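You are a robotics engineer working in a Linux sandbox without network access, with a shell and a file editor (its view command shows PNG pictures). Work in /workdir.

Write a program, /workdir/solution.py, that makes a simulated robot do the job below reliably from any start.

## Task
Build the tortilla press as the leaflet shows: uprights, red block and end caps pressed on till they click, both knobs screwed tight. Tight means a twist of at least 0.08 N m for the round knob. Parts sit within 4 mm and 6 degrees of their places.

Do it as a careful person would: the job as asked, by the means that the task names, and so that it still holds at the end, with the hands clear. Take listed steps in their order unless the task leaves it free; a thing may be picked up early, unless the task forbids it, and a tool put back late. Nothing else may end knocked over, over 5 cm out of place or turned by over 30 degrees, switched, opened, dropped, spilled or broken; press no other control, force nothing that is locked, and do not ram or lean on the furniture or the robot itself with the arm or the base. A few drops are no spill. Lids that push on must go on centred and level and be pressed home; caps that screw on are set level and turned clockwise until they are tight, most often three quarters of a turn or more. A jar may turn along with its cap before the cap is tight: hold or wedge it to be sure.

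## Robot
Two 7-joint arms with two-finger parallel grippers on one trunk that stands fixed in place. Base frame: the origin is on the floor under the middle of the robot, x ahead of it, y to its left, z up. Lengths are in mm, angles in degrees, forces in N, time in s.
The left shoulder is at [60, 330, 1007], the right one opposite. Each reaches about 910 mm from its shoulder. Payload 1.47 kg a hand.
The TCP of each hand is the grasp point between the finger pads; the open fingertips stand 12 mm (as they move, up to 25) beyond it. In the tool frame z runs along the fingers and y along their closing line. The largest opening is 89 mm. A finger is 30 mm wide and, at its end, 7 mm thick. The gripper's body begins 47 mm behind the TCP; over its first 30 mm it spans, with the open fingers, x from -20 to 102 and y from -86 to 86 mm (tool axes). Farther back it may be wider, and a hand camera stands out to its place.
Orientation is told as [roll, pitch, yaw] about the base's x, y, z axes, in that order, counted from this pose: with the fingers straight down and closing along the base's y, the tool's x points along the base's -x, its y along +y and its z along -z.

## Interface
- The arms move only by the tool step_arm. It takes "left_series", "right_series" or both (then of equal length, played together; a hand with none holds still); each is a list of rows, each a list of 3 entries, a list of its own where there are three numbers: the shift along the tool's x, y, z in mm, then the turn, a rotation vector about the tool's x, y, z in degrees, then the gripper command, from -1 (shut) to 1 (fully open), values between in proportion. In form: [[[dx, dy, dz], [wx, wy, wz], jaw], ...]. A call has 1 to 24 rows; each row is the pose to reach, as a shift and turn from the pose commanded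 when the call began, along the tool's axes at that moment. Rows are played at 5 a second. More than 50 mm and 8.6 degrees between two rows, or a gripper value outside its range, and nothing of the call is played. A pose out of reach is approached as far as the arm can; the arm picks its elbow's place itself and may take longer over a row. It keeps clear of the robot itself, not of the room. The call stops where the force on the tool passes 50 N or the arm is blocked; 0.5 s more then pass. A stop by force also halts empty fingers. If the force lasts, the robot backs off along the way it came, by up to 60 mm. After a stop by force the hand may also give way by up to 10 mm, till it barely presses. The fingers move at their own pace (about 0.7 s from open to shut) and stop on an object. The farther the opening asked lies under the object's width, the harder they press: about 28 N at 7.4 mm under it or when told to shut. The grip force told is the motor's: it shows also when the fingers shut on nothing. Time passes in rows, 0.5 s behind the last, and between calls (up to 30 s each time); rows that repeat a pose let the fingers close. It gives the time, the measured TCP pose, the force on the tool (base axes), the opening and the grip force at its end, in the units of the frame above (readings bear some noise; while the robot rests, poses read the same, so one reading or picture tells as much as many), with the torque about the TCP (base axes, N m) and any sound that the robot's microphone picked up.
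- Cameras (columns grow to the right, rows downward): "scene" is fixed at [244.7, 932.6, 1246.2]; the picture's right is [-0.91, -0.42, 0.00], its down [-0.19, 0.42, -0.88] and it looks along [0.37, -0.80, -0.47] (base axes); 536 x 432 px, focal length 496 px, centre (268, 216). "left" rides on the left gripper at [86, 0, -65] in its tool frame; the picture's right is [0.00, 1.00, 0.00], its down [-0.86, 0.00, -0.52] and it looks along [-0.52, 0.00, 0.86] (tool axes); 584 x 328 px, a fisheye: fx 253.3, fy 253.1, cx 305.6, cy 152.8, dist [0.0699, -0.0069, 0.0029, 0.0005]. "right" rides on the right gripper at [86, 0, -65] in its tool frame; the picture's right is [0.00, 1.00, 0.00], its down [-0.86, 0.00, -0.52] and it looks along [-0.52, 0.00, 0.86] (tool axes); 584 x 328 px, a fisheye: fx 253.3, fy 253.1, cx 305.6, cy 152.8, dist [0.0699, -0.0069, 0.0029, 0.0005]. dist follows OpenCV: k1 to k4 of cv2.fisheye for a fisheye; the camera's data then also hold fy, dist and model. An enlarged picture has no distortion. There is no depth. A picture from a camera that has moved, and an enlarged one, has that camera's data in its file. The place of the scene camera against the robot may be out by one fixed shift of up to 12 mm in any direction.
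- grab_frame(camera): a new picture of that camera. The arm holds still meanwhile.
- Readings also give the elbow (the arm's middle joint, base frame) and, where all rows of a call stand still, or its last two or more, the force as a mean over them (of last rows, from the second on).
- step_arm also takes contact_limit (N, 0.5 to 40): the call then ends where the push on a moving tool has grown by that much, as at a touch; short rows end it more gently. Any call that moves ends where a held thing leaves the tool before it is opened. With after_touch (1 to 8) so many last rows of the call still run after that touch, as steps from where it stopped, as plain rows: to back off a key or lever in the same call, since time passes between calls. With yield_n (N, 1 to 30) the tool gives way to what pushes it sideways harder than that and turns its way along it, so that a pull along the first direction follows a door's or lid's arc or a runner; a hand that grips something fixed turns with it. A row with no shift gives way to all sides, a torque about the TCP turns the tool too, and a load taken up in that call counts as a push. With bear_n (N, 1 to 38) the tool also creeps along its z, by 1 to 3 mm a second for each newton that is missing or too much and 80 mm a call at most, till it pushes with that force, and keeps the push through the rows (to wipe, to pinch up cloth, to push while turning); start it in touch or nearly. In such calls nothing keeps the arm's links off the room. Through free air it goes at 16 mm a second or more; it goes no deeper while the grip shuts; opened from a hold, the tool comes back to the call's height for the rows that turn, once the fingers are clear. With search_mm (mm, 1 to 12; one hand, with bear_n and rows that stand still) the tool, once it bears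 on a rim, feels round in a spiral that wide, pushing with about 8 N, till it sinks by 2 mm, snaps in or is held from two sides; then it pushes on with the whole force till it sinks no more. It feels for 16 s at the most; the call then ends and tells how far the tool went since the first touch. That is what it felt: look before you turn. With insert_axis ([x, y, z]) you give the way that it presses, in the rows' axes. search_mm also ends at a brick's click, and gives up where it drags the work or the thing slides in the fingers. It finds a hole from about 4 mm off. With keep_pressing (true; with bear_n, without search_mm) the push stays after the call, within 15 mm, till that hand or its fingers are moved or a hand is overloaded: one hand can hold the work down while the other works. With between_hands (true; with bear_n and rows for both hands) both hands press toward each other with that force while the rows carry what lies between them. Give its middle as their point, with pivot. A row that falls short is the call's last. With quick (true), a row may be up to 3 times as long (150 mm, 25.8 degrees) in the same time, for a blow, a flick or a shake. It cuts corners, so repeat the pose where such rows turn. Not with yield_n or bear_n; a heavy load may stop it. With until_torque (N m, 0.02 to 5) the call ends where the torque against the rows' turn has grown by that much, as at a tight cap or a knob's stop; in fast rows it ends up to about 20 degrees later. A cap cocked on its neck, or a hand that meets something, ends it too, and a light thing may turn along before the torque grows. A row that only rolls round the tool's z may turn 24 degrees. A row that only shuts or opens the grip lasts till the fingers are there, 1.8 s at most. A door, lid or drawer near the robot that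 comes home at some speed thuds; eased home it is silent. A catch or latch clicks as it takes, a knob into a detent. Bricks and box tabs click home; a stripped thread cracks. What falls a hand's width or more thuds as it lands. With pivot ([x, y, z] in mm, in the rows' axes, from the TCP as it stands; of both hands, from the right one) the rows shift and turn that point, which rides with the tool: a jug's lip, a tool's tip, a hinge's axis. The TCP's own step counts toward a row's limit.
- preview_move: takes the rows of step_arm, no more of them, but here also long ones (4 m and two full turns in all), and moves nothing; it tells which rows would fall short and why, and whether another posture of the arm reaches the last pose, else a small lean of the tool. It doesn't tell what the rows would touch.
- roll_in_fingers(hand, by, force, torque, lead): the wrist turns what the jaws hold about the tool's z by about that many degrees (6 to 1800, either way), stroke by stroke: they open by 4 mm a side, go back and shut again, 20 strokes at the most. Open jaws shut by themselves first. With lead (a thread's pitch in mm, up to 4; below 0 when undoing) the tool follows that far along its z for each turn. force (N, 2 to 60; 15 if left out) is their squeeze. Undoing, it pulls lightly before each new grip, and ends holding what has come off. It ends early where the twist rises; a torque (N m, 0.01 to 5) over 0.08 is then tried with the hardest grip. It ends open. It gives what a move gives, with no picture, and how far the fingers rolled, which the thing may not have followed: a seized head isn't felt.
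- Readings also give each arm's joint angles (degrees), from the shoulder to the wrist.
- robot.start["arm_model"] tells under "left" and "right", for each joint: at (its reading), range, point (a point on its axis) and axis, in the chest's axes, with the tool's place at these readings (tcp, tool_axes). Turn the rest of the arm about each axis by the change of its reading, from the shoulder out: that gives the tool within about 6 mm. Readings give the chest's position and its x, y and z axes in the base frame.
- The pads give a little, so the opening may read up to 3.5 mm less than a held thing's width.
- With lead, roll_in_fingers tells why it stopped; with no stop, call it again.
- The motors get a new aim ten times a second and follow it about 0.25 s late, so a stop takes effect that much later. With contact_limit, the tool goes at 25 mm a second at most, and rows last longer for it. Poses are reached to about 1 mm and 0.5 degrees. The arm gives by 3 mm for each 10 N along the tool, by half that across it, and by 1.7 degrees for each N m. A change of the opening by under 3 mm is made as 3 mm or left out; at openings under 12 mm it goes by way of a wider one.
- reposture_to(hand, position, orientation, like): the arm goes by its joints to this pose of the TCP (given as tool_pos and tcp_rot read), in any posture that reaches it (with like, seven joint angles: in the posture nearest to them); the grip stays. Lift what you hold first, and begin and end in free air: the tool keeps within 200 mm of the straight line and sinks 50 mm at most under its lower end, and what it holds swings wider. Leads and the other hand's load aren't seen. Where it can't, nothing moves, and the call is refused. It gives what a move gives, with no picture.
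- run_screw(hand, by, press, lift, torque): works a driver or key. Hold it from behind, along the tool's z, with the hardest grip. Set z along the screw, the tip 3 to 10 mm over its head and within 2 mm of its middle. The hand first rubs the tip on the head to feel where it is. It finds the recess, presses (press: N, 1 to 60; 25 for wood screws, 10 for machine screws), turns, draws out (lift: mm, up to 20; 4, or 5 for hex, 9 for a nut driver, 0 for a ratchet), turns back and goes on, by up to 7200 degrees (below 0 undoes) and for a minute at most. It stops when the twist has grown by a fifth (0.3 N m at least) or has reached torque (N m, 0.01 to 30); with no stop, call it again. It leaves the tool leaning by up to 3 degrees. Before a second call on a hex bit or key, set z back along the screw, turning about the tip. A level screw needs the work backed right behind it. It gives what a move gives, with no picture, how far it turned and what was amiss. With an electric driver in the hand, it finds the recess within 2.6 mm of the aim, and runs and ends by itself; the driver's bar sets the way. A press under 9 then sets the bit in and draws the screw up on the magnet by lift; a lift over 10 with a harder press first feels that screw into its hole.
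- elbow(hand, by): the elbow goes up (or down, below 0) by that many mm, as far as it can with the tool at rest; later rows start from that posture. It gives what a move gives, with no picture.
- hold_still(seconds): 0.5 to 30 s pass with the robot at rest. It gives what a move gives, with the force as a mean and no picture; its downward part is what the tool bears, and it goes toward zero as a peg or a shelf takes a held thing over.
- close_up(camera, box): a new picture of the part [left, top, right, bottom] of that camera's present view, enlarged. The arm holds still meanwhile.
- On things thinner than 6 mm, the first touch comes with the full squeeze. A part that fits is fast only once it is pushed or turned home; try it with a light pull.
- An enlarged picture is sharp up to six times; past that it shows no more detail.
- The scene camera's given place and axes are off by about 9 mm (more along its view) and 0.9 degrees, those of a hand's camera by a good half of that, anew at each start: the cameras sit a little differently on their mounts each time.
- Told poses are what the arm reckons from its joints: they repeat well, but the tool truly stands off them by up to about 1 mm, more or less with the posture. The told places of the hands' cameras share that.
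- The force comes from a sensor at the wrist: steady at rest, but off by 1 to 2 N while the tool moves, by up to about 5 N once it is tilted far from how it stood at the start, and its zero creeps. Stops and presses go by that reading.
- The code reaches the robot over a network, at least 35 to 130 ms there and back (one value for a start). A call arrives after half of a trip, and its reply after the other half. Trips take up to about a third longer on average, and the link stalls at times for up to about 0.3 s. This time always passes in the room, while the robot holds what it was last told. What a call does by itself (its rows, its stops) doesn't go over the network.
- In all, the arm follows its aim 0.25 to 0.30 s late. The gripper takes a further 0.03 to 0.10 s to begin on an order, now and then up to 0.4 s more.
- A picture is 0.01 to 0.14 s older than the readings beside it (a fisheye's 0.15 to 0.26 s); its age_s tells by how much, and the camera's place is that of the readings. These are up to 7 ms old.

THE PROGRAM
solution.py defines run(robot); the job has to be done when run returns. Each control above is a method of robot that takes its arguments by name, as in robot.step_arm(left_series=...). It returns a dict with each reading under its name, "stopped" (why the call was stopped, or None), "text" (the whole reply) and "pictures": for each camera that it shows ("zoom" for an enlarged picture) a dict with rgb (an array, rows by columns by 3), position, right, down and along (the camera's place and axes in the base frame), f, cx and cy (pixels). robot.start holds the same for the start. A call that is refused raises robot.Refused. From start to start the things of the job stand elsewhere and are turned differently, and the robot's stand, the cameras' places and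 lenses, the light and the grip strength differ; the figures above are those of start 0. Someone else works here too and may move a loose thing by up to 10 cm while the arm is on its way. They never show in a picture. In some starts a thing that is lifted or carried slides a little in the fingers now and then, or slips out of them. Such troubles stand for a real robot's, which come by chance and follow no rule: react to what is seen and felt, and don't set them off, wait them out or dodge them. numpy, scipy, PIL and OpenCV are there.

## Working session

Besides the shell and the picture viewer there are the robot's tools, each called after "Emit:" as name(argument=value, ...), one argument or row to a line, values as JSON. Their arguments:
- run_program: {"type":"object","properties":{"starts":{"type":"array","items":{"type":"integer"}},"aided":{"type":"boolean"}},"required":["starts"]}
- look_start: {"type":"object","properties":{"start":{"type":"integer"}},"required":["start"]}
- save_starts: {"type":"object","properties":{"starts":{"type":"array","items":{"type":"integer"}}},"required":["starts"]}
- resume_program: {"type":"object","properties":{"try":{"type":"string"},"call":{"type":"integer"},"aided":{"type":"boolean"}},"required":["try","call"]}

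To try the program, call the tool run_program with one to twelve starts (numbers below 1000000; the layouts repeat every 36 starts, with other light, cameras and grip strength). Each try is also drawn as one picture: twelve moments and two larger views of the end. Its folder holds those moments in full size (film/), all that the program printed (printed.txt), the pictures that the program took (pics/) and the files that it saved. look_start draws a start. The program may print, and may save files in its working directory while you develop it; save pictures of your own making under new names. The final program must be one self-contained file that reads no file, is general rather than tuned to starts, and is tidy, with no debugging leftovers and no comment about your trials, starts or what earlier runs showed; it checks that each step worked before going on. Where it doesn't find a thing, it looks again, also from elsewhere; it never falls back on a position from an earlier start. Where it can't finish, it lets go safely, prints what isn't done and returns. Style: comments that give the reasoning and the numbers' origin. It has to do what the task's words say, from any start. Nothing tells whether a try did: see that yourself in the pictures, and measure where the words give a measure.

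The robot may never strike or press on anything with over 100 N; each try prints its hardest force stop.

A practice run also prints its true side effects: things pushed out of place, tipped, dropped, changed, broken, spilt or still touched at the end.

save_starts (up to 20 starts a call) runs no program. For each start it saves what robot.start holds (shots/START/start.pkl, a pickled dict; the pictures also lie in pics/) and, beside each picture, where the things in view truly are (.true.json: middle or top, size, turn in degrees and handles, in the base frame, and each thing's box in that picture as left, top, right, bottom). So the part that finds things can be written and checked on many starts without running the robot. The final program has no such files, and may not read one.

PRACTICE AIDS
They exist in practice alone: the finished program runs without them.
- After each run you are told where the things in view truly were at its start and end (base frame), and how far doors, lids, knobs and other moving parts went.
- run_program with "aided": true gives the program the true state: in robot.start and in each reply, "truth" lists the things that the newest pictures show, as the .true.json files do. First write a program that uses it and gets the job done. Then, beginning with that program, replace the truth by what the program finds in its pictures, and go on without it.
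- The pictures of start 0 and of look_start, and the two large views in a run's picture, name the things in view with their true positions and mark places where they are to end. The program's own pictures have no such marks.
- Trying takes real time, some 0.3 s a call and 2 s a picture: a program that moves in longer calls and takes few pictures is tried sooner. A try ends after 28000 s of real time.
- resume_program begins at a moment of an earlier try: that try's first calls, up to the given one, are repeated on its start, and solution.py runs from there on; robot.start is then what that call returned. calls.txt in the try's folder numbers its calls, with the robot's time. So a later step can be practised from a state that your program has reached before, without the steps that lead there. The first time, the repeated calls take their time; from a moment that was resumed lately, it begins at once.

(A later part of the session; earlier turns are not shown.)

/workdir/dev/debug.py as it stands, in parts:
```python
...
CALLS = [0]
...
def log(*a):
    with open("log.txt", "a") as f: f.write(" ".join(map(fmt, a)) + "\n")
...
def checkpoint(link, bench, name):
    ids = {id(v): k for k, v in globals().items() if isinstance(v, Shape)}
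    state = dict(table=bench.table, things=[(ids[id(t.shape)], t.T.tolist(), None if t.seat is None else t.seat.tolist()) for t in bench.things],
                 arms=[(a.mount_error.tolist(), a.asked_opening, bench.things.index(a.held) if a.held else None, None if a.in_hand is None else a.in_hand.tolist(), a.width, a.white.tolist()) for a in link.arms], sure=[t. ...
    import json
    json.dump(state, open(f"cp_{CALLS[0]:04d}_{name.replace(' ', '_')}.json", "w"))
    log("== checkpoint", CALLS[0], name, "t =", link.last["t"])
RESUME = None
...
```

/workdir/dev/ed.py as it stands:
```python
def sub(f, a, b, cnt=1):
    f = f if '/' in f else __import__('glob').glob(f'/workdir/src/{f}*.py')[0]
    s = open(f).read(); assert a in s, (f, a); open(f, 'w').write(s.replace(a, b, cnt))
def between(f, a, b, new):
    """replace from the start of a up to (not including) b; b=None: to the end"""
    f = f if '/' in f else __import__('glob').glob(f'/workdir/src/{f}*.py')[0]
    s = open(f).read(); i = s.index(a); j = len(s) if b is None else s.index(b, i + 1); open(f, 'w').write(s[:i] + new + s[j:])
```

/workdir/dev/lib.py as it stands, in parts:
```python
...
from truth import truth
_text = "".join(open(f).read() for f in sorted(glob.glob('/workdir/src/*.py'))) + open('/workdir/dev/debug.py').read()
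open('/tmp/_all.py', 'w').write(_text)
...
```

View /workdir/runs/028_start1/film.png

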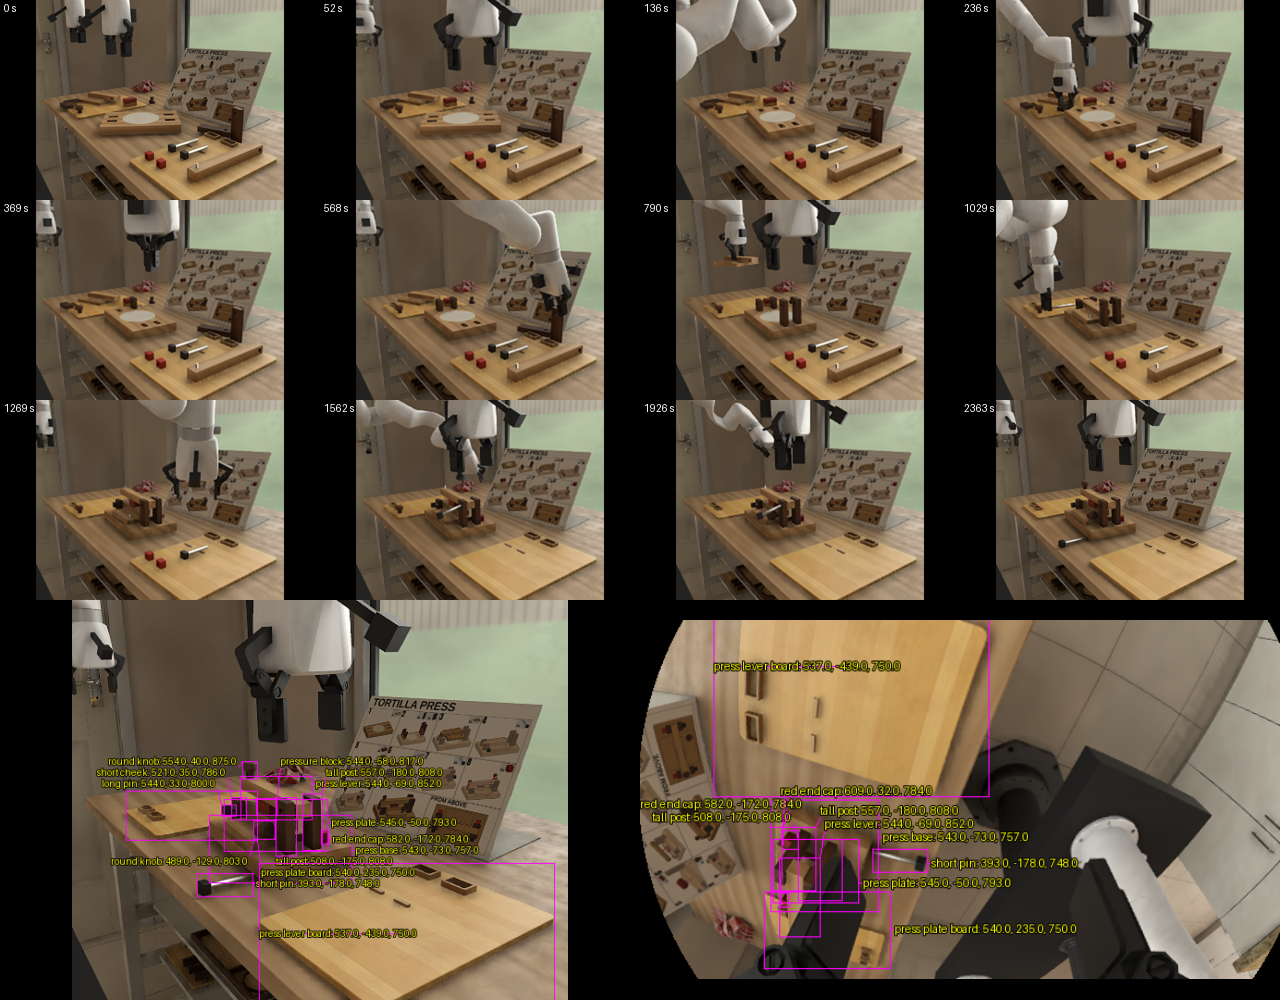

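```bash
cd /workdir; dev/lg 028 1 70 | grep -v rolled; ls runs/027_start1/ | grep -v "^ov_\|^cp_"; ls runs/027_start1/film
```

```text
unwind right [18.9 24.5 8.7 81.2 -3.9 74.2 43.2] False
 press [-3 -3.1 0.7 0 0.1 -0.9] 0.65 1
 measure plate 0.69 [-0.6 -0.8 1.6][0.1 -0.1 -0.2] 0.64
 measure lever 0.75 [-2.3 1 1.2][-1.8 0 -0.2] 0.64
plan knob left 15.76 [744.6 171 778.3][-179.6 -45.3 -68.9] 34.00 [497.3 128 766.2][90 0 150]
unwind left [14.3 72.3 -99.4 36.3 86 108.8 175.5] False
 flat 0.91 0.92 [0 0 0.1 0.1 -0.1 1.4]
 pick fit 0.91 [0.1 0.3 0.1 0.2 0.4 -4.7]
 grip 18.00 18 [0.7 -0.3 -0.6 0 0.1 -0.1]
 put down [-0.2 -0.7 -1.2 0 0 -0.1] [-0.7 -1 -0.9]
inspect knob 2 0.86 [499.6 128.4 767.8][97.8 3.1 151.2] (2.86 14.15)
plan knob left 10.82 [512.1 152.7 782.8][176.8 7.8 60.8] 46.00 [505.3 126.6 760.6][73 0 180]
unwind left [-59.4 64.3 88.8 127.7 -71.3 58.9 -174.2] False
 pick fit 0.88 [0.2 0.4 0.7 -0.8 -0.3 0.2]
 grip 29.50 30 [0.1 0.7 0.1 0.1 0.1 0.1]
 put down [-0.8 -0.2 -1.1 0.4 0 -0.2] [-0.2 -1.1 -0.8]
unwind left [19.4 21 10.9 115 -23 55.6 135.2] False
inspect knob 2 0.84 [500.3 126.7 759.6][72.4 12.4 -176.6] (5.02 12.92)
plan knob left 3.40 [497.1 156.4 784.8][177.4 -42.8 -80.3] 46.00 True
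 pick fit 0.81 [-0.3 0.2 -0.8 0.7 -4.2 -1.8]
 grip 29.50 30 [0.3 -0.5 1 -0.1 0 0]
== checkpoint 1423 taken knob t = 2044.00
 watch 1.71 [601.2 -124.6 975.2][180 30 -75] [0.6 1.6 0.7 1 1.1 2.9]
 slid 0.91 0.91 [-0.5 -1 2 0.7 -0.3 0]
 compare [-0.5 0.6 -0.7 0 -0.2 -0.1] 0.89 host [0.3 1 -2.1 0.5 -0.3 0] 0.75 cam ([-0.1 -0.4 0 0.1 0 0.1])
 slid 0.91 0.92 [-0.4 1.6 1.2 -0.7 0.2 0.2]
 compare [-0.7 0 -0.8 0.1 0 -0.1] 0.91 host [1 0.4 -1.1 0.1 -0.3 0.1] 0.76 cam ([-0.3 -0.5 -1.2 0.1 0 0])
unwind right [30 24.2 -25.8 89.4 41.2 78 68.4] False
 advance 9 [0.1 0.2 8.9] [0.1 0.2 0] [-0.3 -0.1 0] False
 advance 6.50 [0.2 0.6 6.8] [-0.3 -0.3 0] [-0.2 0 -0.1] False
 advance 3 [0.1 -0.1 2.4] [0.1 0.2 0] [0 -0.3 0] False
 advance -3 [-0.4 0.3 -1.2] [0.2 0.1 0] [-0.3 0.1 -0.1] True
== checkpoint 1447 knob set t = 2070.80
 stroke left 57 (57 57)
unwind left [9.1 45.9 55.7 76 -57.7 99.2 -45.9] False
 knob 0.87 [-1.9 -2.8 1 -0.1 0 0]
 nudge [0.6 -0.4 0 0 -0.1 0.1] [0.6 -0.1 -0.1]
 nudge [-0.5 -0.1 0 -0.1 -0.1 0.1] [0.3 -0.8 -0.4]
 nudge [-0.3 0 0 0 -0.1 0] [0.1 -0.7 -0.2]
unwind left [33 19.9 -3.5 93.5 1.4 66.9 110.7] False
 press [-0.2 0.4 -0.2 0.2 -0.1 -0.1] 0.72 1
 measure plate 0.67 [-0.5 -0.8 1.4][0.1 -0.2 -0.1] 0.67
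 measure lever 0.81 [1.6 -0.7 0.9][-2.1 -0.1 0.8] 0.67
 stud off [1.6 -1.7 0.7]
 stroke left 57 (57 57)
 knob 0.88 [-0.7 -2.2 -4.5 -0.1 0.1 0]
 nudge [-0.6 0.4 -0.5 0 0.1 -0.1] [-0.9 -0.4 -0.3]
 nudge [0.3 0.1 -0.1 0.1 0.1 -0.2] [-1.1 0.5 -0.1]
unwind left [15.8 21.1 17.5 92.7 -6.9 67.1 113.1] False
 press [-0.2 -0.6 -0.1 0 0 0.1] 0.71 1
 measure plate 0.67 [-0.5 -0.7 1.3][0.1 -0.2 -0.1] 0.66
 measure lever 0.80 [2.8 0.4 1][-1.9 0 0.2] 0.66
 stud off [2.8 0.4 1]
== checkpoint 1537 the levers knob t = 2359.40
calls.txt
calls_log.txt
film
film.png
log.txt
pics
printed.txt
solution.py
views.txt
00_0s.png
01_52s.png
02_136s.png
03_212s.png
04_328s.png
05_512s.png
06_790s.png
07_1030s.png
08_1272s.png
09_1487s.png
10_1835s.png
11_2245s.png
```

View /workdir/runs/027_start1/film.png

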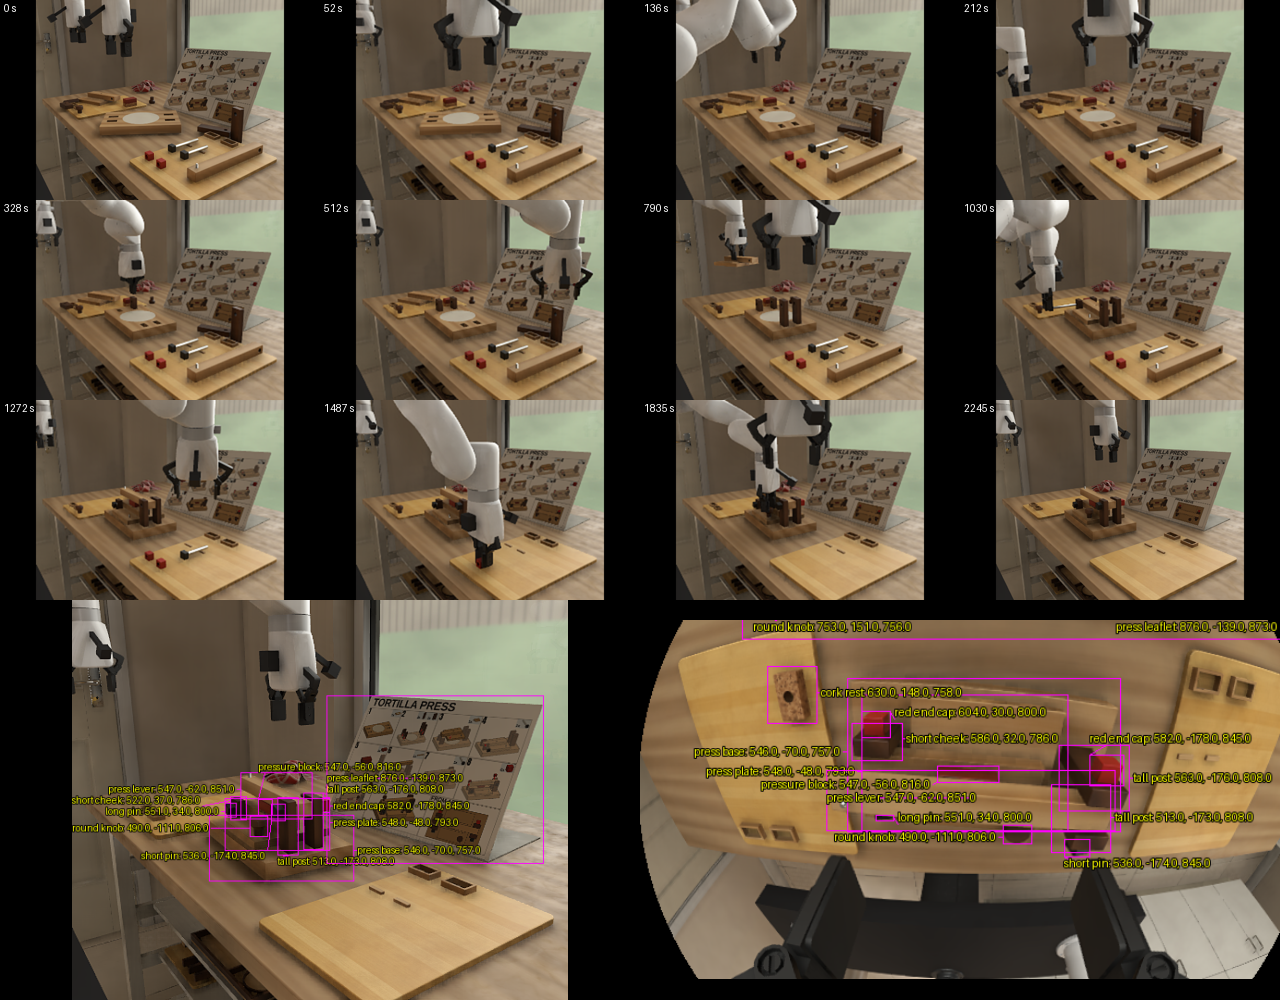

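```bash
cd /workdir; grep -n "checkpoint" runs/027_start1/log.txt; dev/lg 027 1 2000 | sed -n '/checkpoint.*the lever t/,/long pins cap/p' | grep -v "^unwind\|slid" | cut -c1-170 | head -120
```

```text
19:== checkpoint 74 finding the kit t = 77.80
29:== checkpoint 112 setting the base straight t = 169.60
47:== checkpoint 180 taken cheek t = 285.30
74:== checkpoint 225 the first cheek t = 345.70
89:== checkpoint 278 taken cheek t = 443.30
117:== checkpoint 324 the second cheek t = 503.80
130:== checkpoint 373 taken post t = 572.90
147:== checkpoint 403 the first post t = 615.90
161:== checkpoint 452 taken post t = 702.10
184:== checkpoint 493 the second post t = 757.40
192:== checkpoint 519 taken plate t = 788.10
221:== checkpoint 591 the plate t = 874.60
233:== checkpoint 632 taken long pin t = 937.50
258:== checkpoint 698 taken long pin t = 1009.60
284:== checkpoint 753 the long pin t = 1092.00
292:== checkpoint 782 taken block t = 1132.60
315:== checkpoint 818 the block t = 1179.50
323:== checkpoint 844 taken lever t = 1217.90
342:== checkpoint 886 the lever t = 1266.90
352:== checkpoint 923 taken short pin t = 1319.40
368:== checkpoint 949 the short pin t = 1360.60
379:== checkpoint 984 taken cap t = 1406.20
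389:== checkpoint 1008 backed t = 1438.50
409:== checkpoint 1035 the short pins cap t = 1471.60
414:== checkpoint 1049 taken cap t = 1488.50
424:== checkpoint 1073 backed t = 1521.20
443:== checkpoint 1099 the long pins cap t = 1553.50
461:== checkpoint 1171 taken knob t = 1657.80
475:== checkpoint 1201 knob set t = 1685.30
533:== checkpoint 1329 the plates knob t = 2117.30
== checkpoint 886 the lever t = 1266.90
inspect short pin 5 0.69 [505.7 -406 760.6][165.1 -89.9 16.7] (0.82 3.25)
plan short pin right 6.04 [487.7 -406.5 779.1][-180 -0.1 -178.2] 36.00 True
 flat 0.60 0.61 [0 0.4 -0.2 3.4 0.1 -0.3]
 pick fit 0.60 [0.1 0 -0.1 0 -0.1 1.1]
 grip 19.90 20 [0.1 0.5 0.2 0 0.1 0.1]
== checkpoint 923 taken short pin t = 1319.40
 watch 0.97 [531.7 -61 984.9][180 15 75] [1.6 0.3 0.7 2.1 0.6 0.5]
 compare [-1.8 -0.1 0.3 0 0.1 0.6] 0.69 host [1.6 0.9 -0.3 0 -0.2 0] 0.81 cam [1.3 -1.2 -2.6 0.1 0.2 0]
 compare [-2.2 -0.4 0.3 0 -0.1 0.1] 0.71 host [2.3 0.7 -0.1 0 -0.1 0.1] 0.85 cam [2.2 -1.1 -2.8 0.1 0.2 -0.1]
 advance 84.00 [0.1 -83.6 -1.1] [0.2 -0.3 0.2] [-0.1 0 0.1] False
 advance 81.50 [0.2 -81.4 0] [-0.2 0 0.2] [0.2 0 0] False
 advance 76.00 [0 -76.2 -0.1] [-0.3 0 0.2] [-0.1 -0.2 0.2] False
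 advance 65.00 [-0.1 -65 0.1] [0.1 -0.2 0.1] [-0.1 -0.1 0.1] False
 advance 54.00 [0.3 -54 0.2] [0.4 0.1 0.1] [-0.1 -0.1 0.8] False
 advance 43.00 [-0.1 -43.1 0] [0.4 0.1 0.1] [0.1 -0.1 0.7] False
 advance 32.00 [-0.1 -31.7 -0.4] [-0.3 0.1 0.1] [-0.1 0 0.1] False
 advance 21.00 [0.1 -21.4 0.2] [-0.4 0.1 0.1] [0.1 -0.3 0] False
 advance 10.00 [0.4 -10.3 -0.1] [0.1 -0.2 -0.4] [0.2 -0.1 0.2] False
 advance -1.00 [0.1 -1.7 0.2] [0 -0.1 0] [-0.6 -0.7 0.3] True
== checkpoint 949 the short pin t = 1360.60
inspect cap 2 0.86 [409.9 -354.9 761][-173.3 -88.9 -4.7] (1.09 4.75)
inspect cap 2 0.87 [411.3 -408.9 760.8][-170.3 -89.3 -8] (11.57 179.38)
plan cap right 2.49 [432.2 -354.2 779.1][-179.9 1.1 2] 36.00 True
 flat 0.95 0.95 [-0.3 -0.2 0.3 -1.6 2.3 0.6]
 pick fit 0.95 [0.1 0.6 -0.1 -0.1 -1 -0.8]
 grip 19.90 20 [0 -0.6 -1 0 -0.3 -0.4]
== checkpoint 984 taken cap t = 1406.20
 watch 1.11 [547.5 -108.2 989.7][180 30 120] [1.9 2.9 1.3 2.1 1.5 2.6]
 compare [0 -0.3 2.4 0 0.9 -0.2] 0.88 host [-1 0.1 -0.2 0.1 0 -0.1] 0.80 cam [0.5 0.5 -3.5 0 0 0.1]
 compare [0.8 0.2 2.3 0.1 1.2 -0.4] 0.88 host [-0.5 -0.2 0.9 0.1 -0.1 0.2] 0.90 cam [0.8 0.9 -1.3 -0.1 0.1 0.1]
 pusher 3.09 [468.3 -153.3 856.2][-172.4 -34.3 -62.3] 51.50
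 advance 7 [-0.3 -8.3 -1.8] [0 0 0] [0.1 -0.1 0] False
 advance -3 [0.8 0.7 -1] [0 0 0] [-0.9 -0.1 -0.2] True
== checkpoint 1008 backed t = 1438.50
 advance 16 [0.6 14.9 -1.4] [0.4 -0.2 -0.1] [0 0.2 0.1] False
 advance 13.50 [-0.1 14.2 0] [-0.1 0 -0.1] [-0.1 0.1 0] False
 advance 9 [0.1 9.5 -0.1] [-0.1 0 -0.1] [-0.1 0.2 0] False
 advance 4 [-0.4 3.5 -0.2] [-0.1 0 -0.1] [-0.4 -0.1 0.1] False
 advance -2 [0.3 0.9 0.5] [0 -0.3 -0.1] [1.1 0 -0.1] True
 squeeze [1.5 0.7] [3.1 2.7] [0 0.2 -0.2 0 0.3 0.4] ([594.8 -178.9 866.2] [467.3 -154.4 855.4]) 0
 squeeze [1.5 2.4] [6 5.3] [0 -0.1 -0.3 0.1 2 1.2] ([594.7 -178.8 866.8] [467.8 -154.4 855.2]) 0
 squeeze [1.5 2.6] [9.3 8] [0 0.7 -1.3 0.2 3.2 2.5] ([594.7 -179.1 867.6] [468.2 -154.4 855.1]) 0
 squeeze [1.5 2.8] [12.7 11.8] [0.1 1.5 -2.1 0.2 3.5 2.7] ([594.6 -179.3 868.1] [468.9 -154.5 855.2]) 0
 squeeze [1.5 2.7] [16 14.5] [0.1 1 -2.2 0.3 4.8 3.5] ([594.4 -179.5 868.1] [469.3 -154.5 855.2]) 0
 squeeze [1.5 2.9] [17.9 17.9] [0.1 0.9 -2.8 0.3 4.7 3.2] ([594.4 -179.5 868.2] [470 -154.5 855.3]) 0
 squeeze [1.5 2.3] [21.9 20.4] [0.1 1.5 -3.4 0.4 5.8 4.1] ([594.3 -179.5 868.3] [470.3 -154.5 855.3]) 0
 squeeze [1.5 2.9] [25.2 23.7] [0.2 2.3 -4.9 0.4 5.3 3.7] ([594.3 -179.6 868.4] [470.6 -154.6 855.5]) 0
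 squeeze [1.5 2.9] [26.7 27.5] [0.1 1.9 -4.3 0.5 7.6 5.2] ([594 -179.8 868] [471.4 -154.7 855.6]) 1
 squeeze [-9 -9.3] [9.3 11.5] [0 -0.1 1.9 -0.1 -1.3 -1.7] ([595.3 -178.3 866.2] [470.7 -153.4 855.6]) 1
 squeeze [-2.9 -3.7] [3.3 7.2] [-0.1 -1 2.8 -0.1 -1.9 -1.9] ([595.7 -178.2 865.7] [470.2 -153 855.7]) 1
 squeeze [-0.8 -2.2] [3.1 4.6] [-0.1 -1 3.1 -0.2 -2.2 -1.9] ([595.6 -178.1 865.7] [469.9 -152 856.5]) 1
 squeeze [-0.7 -1.2] [1.7 4.1] [-0.1 -0.8 3 -0.1 -2 -1.5] ([595.5 -178.2 865.2] [469.7 -151.7 856.7]) 1
 press [-0.3 -0.4 -0.4 0.1 -0.1 -0.3] 0.78 1
== checkpoint 1035 the short pins cap t = 1471.60
plan cap right 3.87 [429.5 -408.4 779][-179.9 0.7 1.7] 36.00 True
 flat 0.95 0.97 [-0.4 -0.2 0.3 -1.2 2.5 0.6]
 pick fit 0.95 [0.2 0.7 0.3 -0.1 -0.7 -0.4]
 grip 19.90 20 [0.2 0.4 -0.2 0.2 -0.1 -0.2]
== checkpoint 1049 taken cap t = 1488.50
 watch 1.13 [569.4 99.9 945.7][180 30 120] [1.1 2.9 1 2.1 1.5 2.4]
 compare [-1.2 -0.1 1.1 0 1.2 -0.2] 0.88 host [-1.5 1 0 0 0.2 0] 0.76 cam [-0.1 -0.5 -1.3 0.1 0 0]
 compare [-0.7 -0.1 0.6 -0.1 0.7 -0.4] 0.89 host [-0.6 0.5 0.3 0 0 0.2] 0.86 cam [0.1 -0.4 0 0 0 0.1]
 pusher 2.50 [483.5 48.2 820.7][-163.1 -18.7 -92.8] 52.80
 advance 7 [0.2 -7 -0.4] [0 0 0] [-0.5 0 0] False
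 advance -3 [-0.2 -2.9 -0.7] [0 0.1 0] [-0.9 -0.1 0] True
== checkpoint 1073 backed t = 1521.20
 advance 16 [-0.4 14.8 -0.6] [0 0.3 0.2] [0.1 -0.3 0.1] False
 advance 13.50 [0.4 13.4 -0.3] [0 0.3 0.2] [0.2 -0.2 0] False
 advance 9 [-0.4 9.9 -0.1] [0 0.3 0.2] [0.2 -0.2 0.1] False
 advance 4 [0.7 3.6 -0.5] [0 0.3 -0.3] [0.2 -0.2 0.1] False
 advance -2 [0.4 1.4 -0.2] [0 -0.1 -0.1] [1 -0.3 -0.2] True
 squeeze [1.5 0.6] [2.5 2.7] [0 -0.2 -0.2 0 0.3 0.2] ([614.3 30 820.2] [479.1 48.3 819.1]) 0
 squeeze [1.5 0.7] [5.9 4.9] [0 0.4 -0.2 0.1 0.7 1.4] ([613.6 29.1 820.8] [478.8 48.5 819]) 0
 squeeze [1.5 2.7] [7.9 10.5] [0 0.6 -0.6 0.1 1.6 4.2] ([613.5 29 821.6] [479 48.5 819]) 0
 squeeze [1.5 1.2] [9 11.8] [0 0.4 -0.6 0.2 2.1 3.6] ([613.6 28.9 821.6] [479.2 48.5 819]) 0
 squeeze [1.5 1.2] [11.8 12] [0.1 1.2 -1.1 0.1 0.8 2] ([613.6 28.8 822] [479.2 48.6 818.9]) 0
 squeeze [1.5 2.2] [15 16.6] [0.2 2.7 -1.5 0.2 2.1 4.2] ([613.5 28.6 822.3] [479.2 48.6 818.9]) 0
 squeeze [1.5 1.7] [17.9 18.9] [0.2 3.3 -2.7 0.1 1.1 3.9] ([613.4 28.5 822.4] [479.3 48.7 819]) 0
 squeeze [1.5 1.9] [19.9 22.6] [0.3 3.3 -3.5 0.2 3 6] ([613.4 28.5 822.5] [479.4 48.6 819]) 0
 squeeze [1.5 1.2] [22.3 22.5] [0.3 3.5 -3.7 0.1 1.9 4.1] ([613.3 28.9 822] [480.4 48.4 819.3]) 1
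 squeeze [-7.5 -7.5] [8.9 9] [-0.1 -0.7 1.1 0 -0.5 -1.2] ([613.5 29.7 819.7] [480.3 49.8 820.1]) 1
 squeeze [-2.8 -2.8] [4.8 4.2] [-0.2 -2.1 1.7 -0.1 -0.7 -2.3] ([613.9 30.4 819.8] [480.1 50.2 821.1]) 1
 squeeze [-1.3 -1.1] [1.5 2.8] [-0.2 -2.6 2.5 0 -0.3 -1.5] ([614.1 30.8 819.7] [480.3 50.2 822]) 1
 press [-0.1 0 -0.2 0.1 0 -0.1] 0.77 1
== checkpoint 1099 the long pins cap t = 1553.50
```

```bash
cd /workdir
cat src/h_find.py; sed -n 1,75p src/d_vision.py
```

```text
# ----------------------------------------------------------------------------
# Finding things
# ----------------------------------------------------------------------------
CELL = 2.5          # mm; a template is forgiven about one cell
DIRECTIONS = 12     # of edges
SURE, LIKELY = 0.7, 0.5     # from near by, right poses are judged 0.75 to 0.95, wrong ones mostly under 0.65


class Chart:
    """What some pictures show of an area, as maps from above: edges by direction, and colours.
    There is a layer of maps for each height; on the right one all pictures agree."""

    def __init__(self, views, low, high, level):
        self.views, self.low, self.level, self.layers = views, vec(*low[:2]), level, {}
        self.size = tuple(np.ceil((vec(*high[:2]) - self.low) / CELL).astype(int))
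        self.stacks = [self.flatten(view) for view in views]

    def flatten(self, view):
        """A picture's maps on the chart's own level; the last map tells where the picture shows anything."""
        fine = (2 * self.size[0], 2 * self.size[1])
        corners = np.float32([(0, 0), (100, 0), (100, 100), (0, 100)]) + np.float32(fine) / 2
        places = np.c_[self.low + (corners - 0.5) * CELL / 2, np.full(4, self.level)]
        q = apply(inv(view.camera), places)
        H = cv2.getPerspectiveTransform(corners, np.float32(q[:, :2] / q[:, 2:] * view.focal + view.centre))

        def warp(image):
            return cv2.warpPerspective(image, H, fine, flags=cv2.INTER_LINEAR | cv2.WARP_INVERSE_MAP)

        shown = np.zeros(view.rgb.shape[:2], np.float32)
        shown[2:-2, 2:-2] = 1
        for corners in apply(view.tool, view.hands[0][0].corners).reshape(-1, 8, 3)[:-1]:
            cv2.fillConvexPoly(shown, cv2.convexHull(np.int32(view.project(corners))), 0)
        shown = cv2.erode(warp(shown), np.ones((7, 7), np.uint8))
        image = cv2.GaussianBlur(warp(view.blurred(1)), (0, 0), 0.7)
        slopes = [cv2.Sobel(image, -1, *order) / (8 * image + 160) for order in ((1, 0), (0, 1))]
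        maps = []
        for a in np.radians(np.arange(DIRECTIONS) * 180 / DIRECTIONS):
            across = contrast(np.cos(a) * slopes[1] - np.sin(a) * slopes[0])
            along = contrast(np.cos(a) * slopes[0] + np.sin(a) * slopes[1])
            edge = np.maximum(across - 2 * along, 0)
            maps.append(cv2.GaussianBlur(cv2.dilate(edge ** 2 / (edge ** 2 + 0.035 ** 2), np.ones((3, 3), np.uint8)), (0, 0), 1))
        for k, name in enumerate(COLOURS):
            colour = warp(np.float32(view.colours[..., k]) / 255)
            maps.append(cv2.dilate(colour, np.ones((3, 3), np.uint8)) if name in ("steel", "hole") else colour)
        return np.dstack([np.uint8(255 * cv2.resize(m * shown, self.size, interpolation=cv2.INTER_AREA) + 0.5) for m in maps + [1]])

    def layer(self, z):
        """Seen from one eye, each other level is the chart's own, scaled about the point under the eye."""
        z = 4 * round(z / 4)
        if z not in self.layers:
            total = np.zeros(self.stacks[0].shape, np.uint16)
            for view, stack in zip(self.views, self.stacks):
                eye = view.camera[:3, 3]
                scale = (eye[2] - self.level) / max(eye[2] - z, 30)
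                M = np.c_[scale * np.eye(2), (1 - scale) * ((eye[:2] - self.low) / CELL - 0.5)]
                total += cv2.warpAffine(stack, M, self.size, flags=cv2.INTER_LINEAR | cv2.WARP_INVERSE_MAP)
            # What no picture shows counts as a little evidence, so that a half hidden thing is still tried.
            maps = np.float32(total[..., :-1] + 8) / np.float32(total[..., -1:] + 26)
            self.layers[z] = np.ascontiguousarray(255 * maps.transpose(2, 0, 1), np.uint8)
        return self.layers[z]

    def match(self, members, T):
        """For each cell, how well a group of shapes, posed as T but shifted there, agrees with the maps."""
        body, eye = Body(members, T, np.ones(6)), vec(0, 0, 1e5)
        points, along, weight = body.edges(eye)[:3]
        along = along @ T[:3, :3].T
        channels = np.round(np.degrees(np.arctan2(along[:, 1], along[:, 0])) * DIRECTIONS / 180).astype(int) % DIRECTIONS
        every = len(points) // 70 + 1
        marks = [(points[::every], channels[::every], 0.6 * weight[::every] / weight[::every].sum())]
        spots = body.spots(eye)[::len(members) // 3 + 1]
        marks += [(spots[:, :3], DIRECTIONS + spots[:, 3].astype(int), 0.4 * spots[:, 4] / spots[:, 4].sum())]
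        total = np.zeros(self.size[::-1], np.uint16)
        width, height = self.size
        for points, channels, weights in marks:
            points = apply(T, points)
            for (i, j), z, channel, w in zip(np.round(points[:, :2] / CELL).astype(int), points[:, 2], channels, weights):
                if abs(i) < width and abs(j) < height:
                    part = self.layer(z)[channel, max(j, 0):height + min(j, 0), max(i, 0):width + min(i, 0)]
                    total[max(-j, 0):height - max(j, 0), max(-i, 0):width - max(i, 0)] += part * np.uint16(round(200 * w))
        return total / np.float32(200 * 255)

    def guesses(self, shape, up, floors, count, yaws=(0, 360), members=None):
        """The best few poses of a shape with a given side up, on any of the floors. It may be one of a group's members."""
        span = 360 / len(shape.twins) if abs(up[2]) > 0.99 else 360
        step = min(15, np.degrees(1.8 * CELL / shape.radius))
        poses = [resting(shape, up, yaw, vec(0, 0, floor)) for floor in floors
                 for yaw in np.arange(yaws[0], min(yaws[1], yaws[0] + span), step)]
        best, which = np.zeros(self.size[::-1], np.float32), np.zeros(self.size[::-1], int)
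        for k, T in enumerate(poses):
            score = self.match(members or alone(shape), T)
            which[score > best] = k
            best = np.maximum(best, score)
        found = []
        for _ in range(count):
            j, i = np.unravel_index(best.argmax(), best.shape)
            found.append((best[j, i], shifted(poses[which[j, i]], np.r_[self.low + CELL * vec(i + 0.5, j + 0.5), 0])))
            cv2.circle(best, (int(i), int(j)), int(np.clip(0.5 * shape.radius, 10, 30) / CELL), 0, -1)
        return found


def colour_share(shape, T, views, screens):
    """How well the pictures show the shape's colours on it, and its own colour nowhere just outside it; 0 to 1."""
    on, off = [], []
    for view in views:
        eye = apply(inv(T), view.camera[:3, 3])

        def seen(points, colours, weights):
            shown = view.shows(apply(T, points), 2, screens)
            u, v = np.round(view.project(apply(T, points[shown]))).astype(int).T
            return np.c_[view.colours[v, u, colours[shown].astype(int)] / 255, weights[shown]]

        spots = shape.seen_spots(eye)
        on.append(seen(spots[:, :3], spots[:, 3], spots[:, 4]))
        points, along = shape.edges(eye)[:2]
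        across = 3 * unit(np.cross(along, eye - points))
        beside = np.r_[points + across, points - across]
        beside = beside[~shape.hides(2 * beside - eye, eye, 2)]
        off.append(seen(beside, np.full(len(beside), COLOURS.index(shape.colour)), np.ones(len(beside))))
    on, off = (rows[:, 0] @ rows[:, 1] / max(rows[:, 1].sum(), 1) for rows in map(np.concatenate, (on, off)))
    return on - off * (shape.colour in ("brown", "red", "black", "yellow"))


def judge(bench, thing, T, views, spread=(5, 5, 4, 8, 8, 6), spans=(6, 3, 1.5)):
    """Fits the thing from the guess T. Returns how good the result is, up to 1, and the pose."""
    shape, screens = thing.shape, bench.screens([thing], apply(T, thing.shape.middle))
    edges, T = fit(alone(shape), T, views, spread, spans, screens)
    quality = 0.7 * edges + 0.3 * colour_share(shape, T, views, screens)
    if shape.holds and not engaged(shape, inv(bench.press) @ T):
        # It can neither float nor lie inside something else. The boards' frames are hollow, so they may be entered.
        outline = apply(T, np.r_[shape.corners, shape.samples[::2, :3], shape.core])
        sunk = -bench.room(outline, [thing] + bench.every(*FLAT_THINGS)).min()
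        quality -= 0.06 * (max(sunk - 2.5, 0) + max(bench.room(outline, [thing]).min() - 4, 0))
        # A part that no picture shows whole is easily made up of other things' edges.
        quality -= 0.3 * (1 - np.any([view.shows(outline) for view in views], 0).mean())
    return quality, T


def engaged(shape, T, seats=None):
    """Whether a part at T in the press frame is at one of its seats, or well on its way into it."""
    low, high = (-shape.corners[:, 2].max() + 3, 3) if shape in (LONG_PIN, SHORT_PIN) else (-3, ENTRY[shape] - 2)
    return any(np.linalg.norm(local[:2, 3]) < 4 + 0.05 * shape.radius and low < local[2, 3] < high and angle(local[:3, 2], Z) < 10
               and min(gap(local, twin)[1] for twin in shape.twins) < (50 if shape in (LONG_PIN, SHORT_PIN, CAP) else 15)
               for local in (inv(seat) @ T for seat in seats or SEATS[shape]))


def variants(shape, T):
    """Poses that look much like T from above: propped up on an edge or a frame, or slid along its length."""
    middle = apply(T, shape.middle)
    long = T[:3, np.argmax(np.ptp(shape.corners, axis=0))]
    long = unit(long * (1, 1, 0)) if abs(long[2]) < 0.7 else T[:3, 0]
    turns = [turn(long, roll) for roll in (-28, -14, 14, 28)] + [turn(np.cross(Z, long), pitch) for pitch in (-8, 8)]
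    if shape.radius > 100:
        turns = [turn(long, roll) for roll in (-18, -6, 6, 18)] + [turn(np.cross(Z, long), pitch) for pitch in (-4, 4)]
    return [pose(middle, R) @ pose(-middle) @ T for R in turns] + [shifted(T, by * long) for by in (-10, 10)]


def settle(bench, thing, T, views):
    """Judges a guess and its variants, and returns the best."""
    middle = apply(T, thing.shape.middle)
    views = sorted((view for view in views if view.shows(apply(T, thing.shape.samples[:, :3])).mean() > 0.15),
                   key=lambda view: np.linalg.norm(view.camera[:3, 3] - middle) / view.focal ** 0.3)[:4]
    if not views:
        return 0.0, T
    best = judge(bench, thing, T, views)
    if thing.shape.holds and best[0] > 0.35:
        for _ in range(2):
            middle = apply(best[1], thing.shape.middle)
            flipped = pose(middle, turn(Z, 180)) @ pose(-middle) @ best[1]
            tries = [flipped] + variants(thing.shape, best[1])
            better = best_of(judge(bench, thing, guess, views) for guess in tries)
            if better[0] < best[0] + 0.01:
                break
            best = better
    return best


def candidates(bench, chart, thing, count, floors, yaws=(0, 360)):
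    """Judged poses for a thing in the chart, the best first; enough of them to hold count things."""
    shape = thing.shape
    guesses = [guess for up in [*shape.rests, *shape.perches] for guess in chart.guesses(shape, up, floors, count + 2, yaws)]
    guesses.sort(key=lambda guess: -guess[0])
    results = [settle(bench, thing, T, chart.views) for score, T in guesses[:4 * count + 4] if score > 0.65 * guesses[0][0]]
    log("search", shape.name, [(round(float(g[0]), 2), round(float(r[0]), 2)) for g, r in zip(guesses, results)])  # DEBUG
    return sorted(results, key=lambda result: -result[0])


def search(bench, chart, shape, count, floors):
    """Adds up to count things of a shape that the chart shows to the bench."""
    found = []
    for quality, T in candidates(bench, chart, Thing(shape, None), count, floors):
        apart = all(shape.distance(apply(inv(other.T) @ T, shape.core)).min() > 1 for other in found)
        phantom = any(kind is shape and np.linalg.norm(apply(T, shape.middle) - place) < 15 for kind, place in bench.phantoms)
        if quality > LIKELY and len(found) < count and apart and not phantom:
            found.append(Thing(shape, T))
            found[-1].quality = quality  # DEBUG
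    bench.things += found


def find_furniture(bench, chart):
    """Adds the leaflet and the two boards to the bench. All three face the robot."""
    def options(shape):
        results = candidates(bench, chart, Thing(shape, None), 1, [bench.table], (-30, 30))
        return [(quality, [Thing(shape, T)]) for quality, T in results if quality > 0.35] + [(0, [])]

    # The boards differ only in their fittings, so they are told apart as a pair.
    pairs = [(q + r, a + b) for (q, a), (r, b) in itertools.product(options(PLATE_BOARD), options(LEVER_BOARD))
             if not (a and b and gap(a[0].T, b[0].T)[0] < 230)]
    bench.things += best_of(pairs)[1] + options(LEAFLET)[0][1]


def find_clutter(bench, chart):
    """Marks the gloves and cloths that lie about, by their strong colours."""
    maps = chart.layer(bench.table + 40)
    gaudy = cv2.blur(np.maximum(*(maps[DIRECTIONS + COLOURS.index(name)] for name in ("gaudy", "red"))), (12, 12))
    spots = np.array([(*(chart.low + CELL * 12 * vec(i, j)), bench.table) for j, i in np.argwhere(gaudy[::12, ::12] > 110)]).reshape(-1, 3)
    bench.things += [Thing(CLUTTER, pose(spot)) for spot in spots[bench.room(spots + 10 * Z, table=False) > 35]]


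def base_in(view):
    """The judged pose of the base in a picture. Its white disc, 136 mm across, tells how far below it lies."""
    r, _, b = view.blurred(1).transpose(2, 0, 1) + 1
    eye, best = view.camera[:3, 3], (0.0, None)
    tried = []
    for limit in np.arange(0.1, 0.45, 0.04):    # the camera's cast is not known yet
        mask = cv2.morphologyEx(np.uint8(((r - b) / r < limit) & (r > 70)), cv2.MORPH_OPEN, np.ones((5, 5), np.uint8))
        for outline in cv2.findContours(mask, cv2.RETR_LIST, cv2.CHAIN_APPROX_NONE)[0]:
            rays = np.c_[(outline[:, 0] - view.centre) / view.focal, np.ones(len(outline))] @ view.camera[:3, :3].T
            if len(outline) < 120 or rays[:, 2].max() > -0.2:
                continue
            rim = rays[:, :2] / -rays[:, 2:]    # on a level 1 mm under the camera
            centre, radius = cv2.minEnclosingCircle(np.float32(rim))
            middle = eye + 68 / radius * vec(*centre, -1)
            round_share = (np.linalg.norm(rim - centre, axis=1) > 0.93 * radius).mean()
            if round_share > 0.5 and 150 < 68 / radius < 700 and all(np.linalg.norm(middle - other) > 15 for other in tried):
                tried.append(middle)
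                poses = [pose(middle, turn(Z, yaw)) for yaw in range(0, 180, 4)]
                T = best_of(fit(alone(BASE), T, [view], (3, 3, 8, 0.1, 0.1, 3), (7, 3)) for T in poses)[1]
                ends = [T, T @ pose(rotation=turn(Z, 180))]
                best = best_of([best] + [fit(alone(BASE), T, [view], (3, 3, 8, 1, 1, 2), (5, 2.5)) for T in ends])
    return best


# ----------------------------------------------------------------------------
# Pictures, and fitting a shape's edges to them
# ----------------------------------------------------------------------------
class View:
    """An enlarged picture of a hand's camera: a plain pinhole picture."""

    def __init__(self, picture, arm):
        self.arm, self.opening = arm, arm.opening  # DEBUG
        self.arm, self.tool = arm, arm.pose
        self.hands = [(hand_shape(arm.opening), arm.pose), (hand_shape(arm.other.opening, True), arm.other.pose)]
        axes = np.array([picture["right"], picture["down"], picture["along"]], float).T
        self.camera = pose(picture["position"], Rotation.from_matrix(axes).as_matrix()) @ arm.mount_error
        self.told = self.camera @ inv(arm.mount_error)  # DEBUG
        self.focal, self.centre = picture["f"], vec(picture["cx"], picture["cy"]) - 0.5
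        self.rgb = np.asarray(picture["rgb"])
        self.size = vec(*self.rgb.shape[1::-1])
        self.blurs = {}

    def project(self, points):
        q = apply(inv(self.camera), points)
        return q[..., :2] / np.maximum(q[..., 2:], 1) * self.focal + self.centre

    def shows(self, points, border=3, screens=()):
        """Which points are in the picture and behind neither a hand nor one of the screens."""
        uv, eye = self.project(points), self.camera[:3, 3]
        seen = ((uv > border) & (uv < self.size - 1 - border)).all(1)
        seen[seen] = in_sight(points[seen], eye, self.hands, 1.5) & in_sight(points[seen], eye, screens)
        return seen

    def blurred(self, sigma):
        level = round(2 * np.log2(sigma))
        if level not in self.blurs:
            self.blurs = dict(list(self.blurs.items())[-2:])
            self.blurs[level] = cv2.GaussianBlur(self.rgb.astype(np.float32), (0, 0), 2 ** (level / 2))
        return self.blurs[level]

    def colours(self):
        """How well each pixel matches each of COLOURS, 0 to 255. The camera's cast is taken out with the
        white of the base's disc, and brightness is told against the wood in the picture. The hue, from
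        red (0) to yellow (1), stays the same under the white sheen that glossy faces take on."""
        r, g, b = (self.blurred(1) / self.arm.white).transpose(2, 0, 1) + 1
        hue, vivid = (g - b) / np.maximum(r - b, 3), (r - b) / r
        wood = ramp(hue, 0.4, 0.47) * ramp(vivid, 0.12, 0.22)
        bright = r / (np.median(r[wood > 0.8]) if (wood > 0.8).mean() > 0.03 else 125)
        hole_width = 2 * int(0.04 * self.focal) + 1     # a 12 mm hole, from 150 mm or farther
        around = cv2.morphologyEx(r, cv2.MORPH_CLOSE, np.ones((hole_width, hole_width), np.uint8))
        pale = ramp(vivid, 0.22, 0.12) * ramp(bright, 0.42, 0.6)
        maps = {"wood": wood * ramp(vivid, 0.56, 0.46) * ramp(bright, 0.6, 0.85),
                "yellow": ramp(hue, 0.54, 0.59) * ramp(vivid, 0.33, 0.42),
                "brown": ramp(hue, 0.47, 0.41) * ramp(bright, 0.95, 0.75) * ramp(vivid, 0.02, 0.12)
                         * np.maximum(ramp(hue, 0.12, 0.2), ramp(vivid, 0.5, 0.35)),
                "red": ramp(hue, 0.24, 0.16) * ramp(vivid, 0.25, 0.42) * ramp(bright, 0.3, 0.5),
                "black": ramp(vivid, 0.25, 0.14) * ramp(bright, 0.6, 0.42),
                "pale": pale, "steel": ramp(vivid, 0.26, 0.14),
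                "hole": ramp(r / around, 0.8, 0.55), "gaudy": ramp(vivid, 0.6, 0.68), "tinted": wood}
        return (255 * np.dstack([maps[name] for name in COLOURS])).astype(np.uint8)


def in_sight(points, eye, screens, grow=-0.3):
    """Which points have none of the screens, each a shape and its pose, between them and the eye."""
    seen = np.ones(len(points), bool)
    for shape, T in screens:
        back = inv(T)
        seen[seen] = ~shape.hides(apply(back, points[seen]), apply(back, eye), grow)
    return seen


def ramp(x, nought, one):
    return np.clip((x - nought) / (one - nought), 0, 1)


def sample(image, uv):
```

```bash
cd /workdir; python3 - <<'E'
import sys; sys.path.insert(0,'dev')
from ed import *
sub('h','''        maps = []
        for a in np.radians''','''        maps = []

        def add(fine_map):
            maps.append(np.uint8(255 * cv2.resize(fine_map * shown, self.size, interpolation=cv2.INTER_AREA) + 0.5))

        for a in np.radians''')
sub('h','''            maps.append(cv2.GaussianBlur(cv2.dilate(edge''','''            add(cv2.GaussianBlur(cv2.dilate(edge''')
sub('h','''            maps.append(cv2.dilate(colour, np.ones((3, 3), np.uint8)) if name in ("steel", "hole") else colour)
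        return np.dstack([np.uint8(255 * cv2.resize(m * shown, self.size, interpolation=cv2.INTER_AREA) + 0.5) for m in maps + [1]])''','''            add(cv2.dilate(colour, np.ones((3, 3), np.uint8)) if name in ("steel", "hole") else colour)
        add(1)
        return np.dstack(maps)''')
sub('/workdir/dev/debug.py','''    log("== checkpoint", CALLS[0], name, "t =", link.last["t"])''','''    import resource
    log("== checkpoint", CALLS[0], name, "t =", link.last["t"], "MB", resource.getrusage(0).ru_maxrss // 1024, "cpu", int(time.process_time()), time.strftime("%H:%M"))''')
E
sed -i "s/^c=d\['press'\]/print('views',rss()); c=d['press']/" /tmp/mem.py; python3 /tmp/mem.py
```

```text
import (91, 91)
views (119, 155)
chart (251, 302) (np.int64(308), np.int64(544))
furn (337, 337) 13
plate (351, 351) 17
lever (355, 355) 18
long pin (355, 355) 18
short pin (355, 355) 18
post (369, 369) 22
cheek (376, 376) 24
block (383, 383) 26
knob (383, 383) 26
cap (383, 383) 26
63.5803759098053
(295, 383)
(296, 383)
(296, 383)
```

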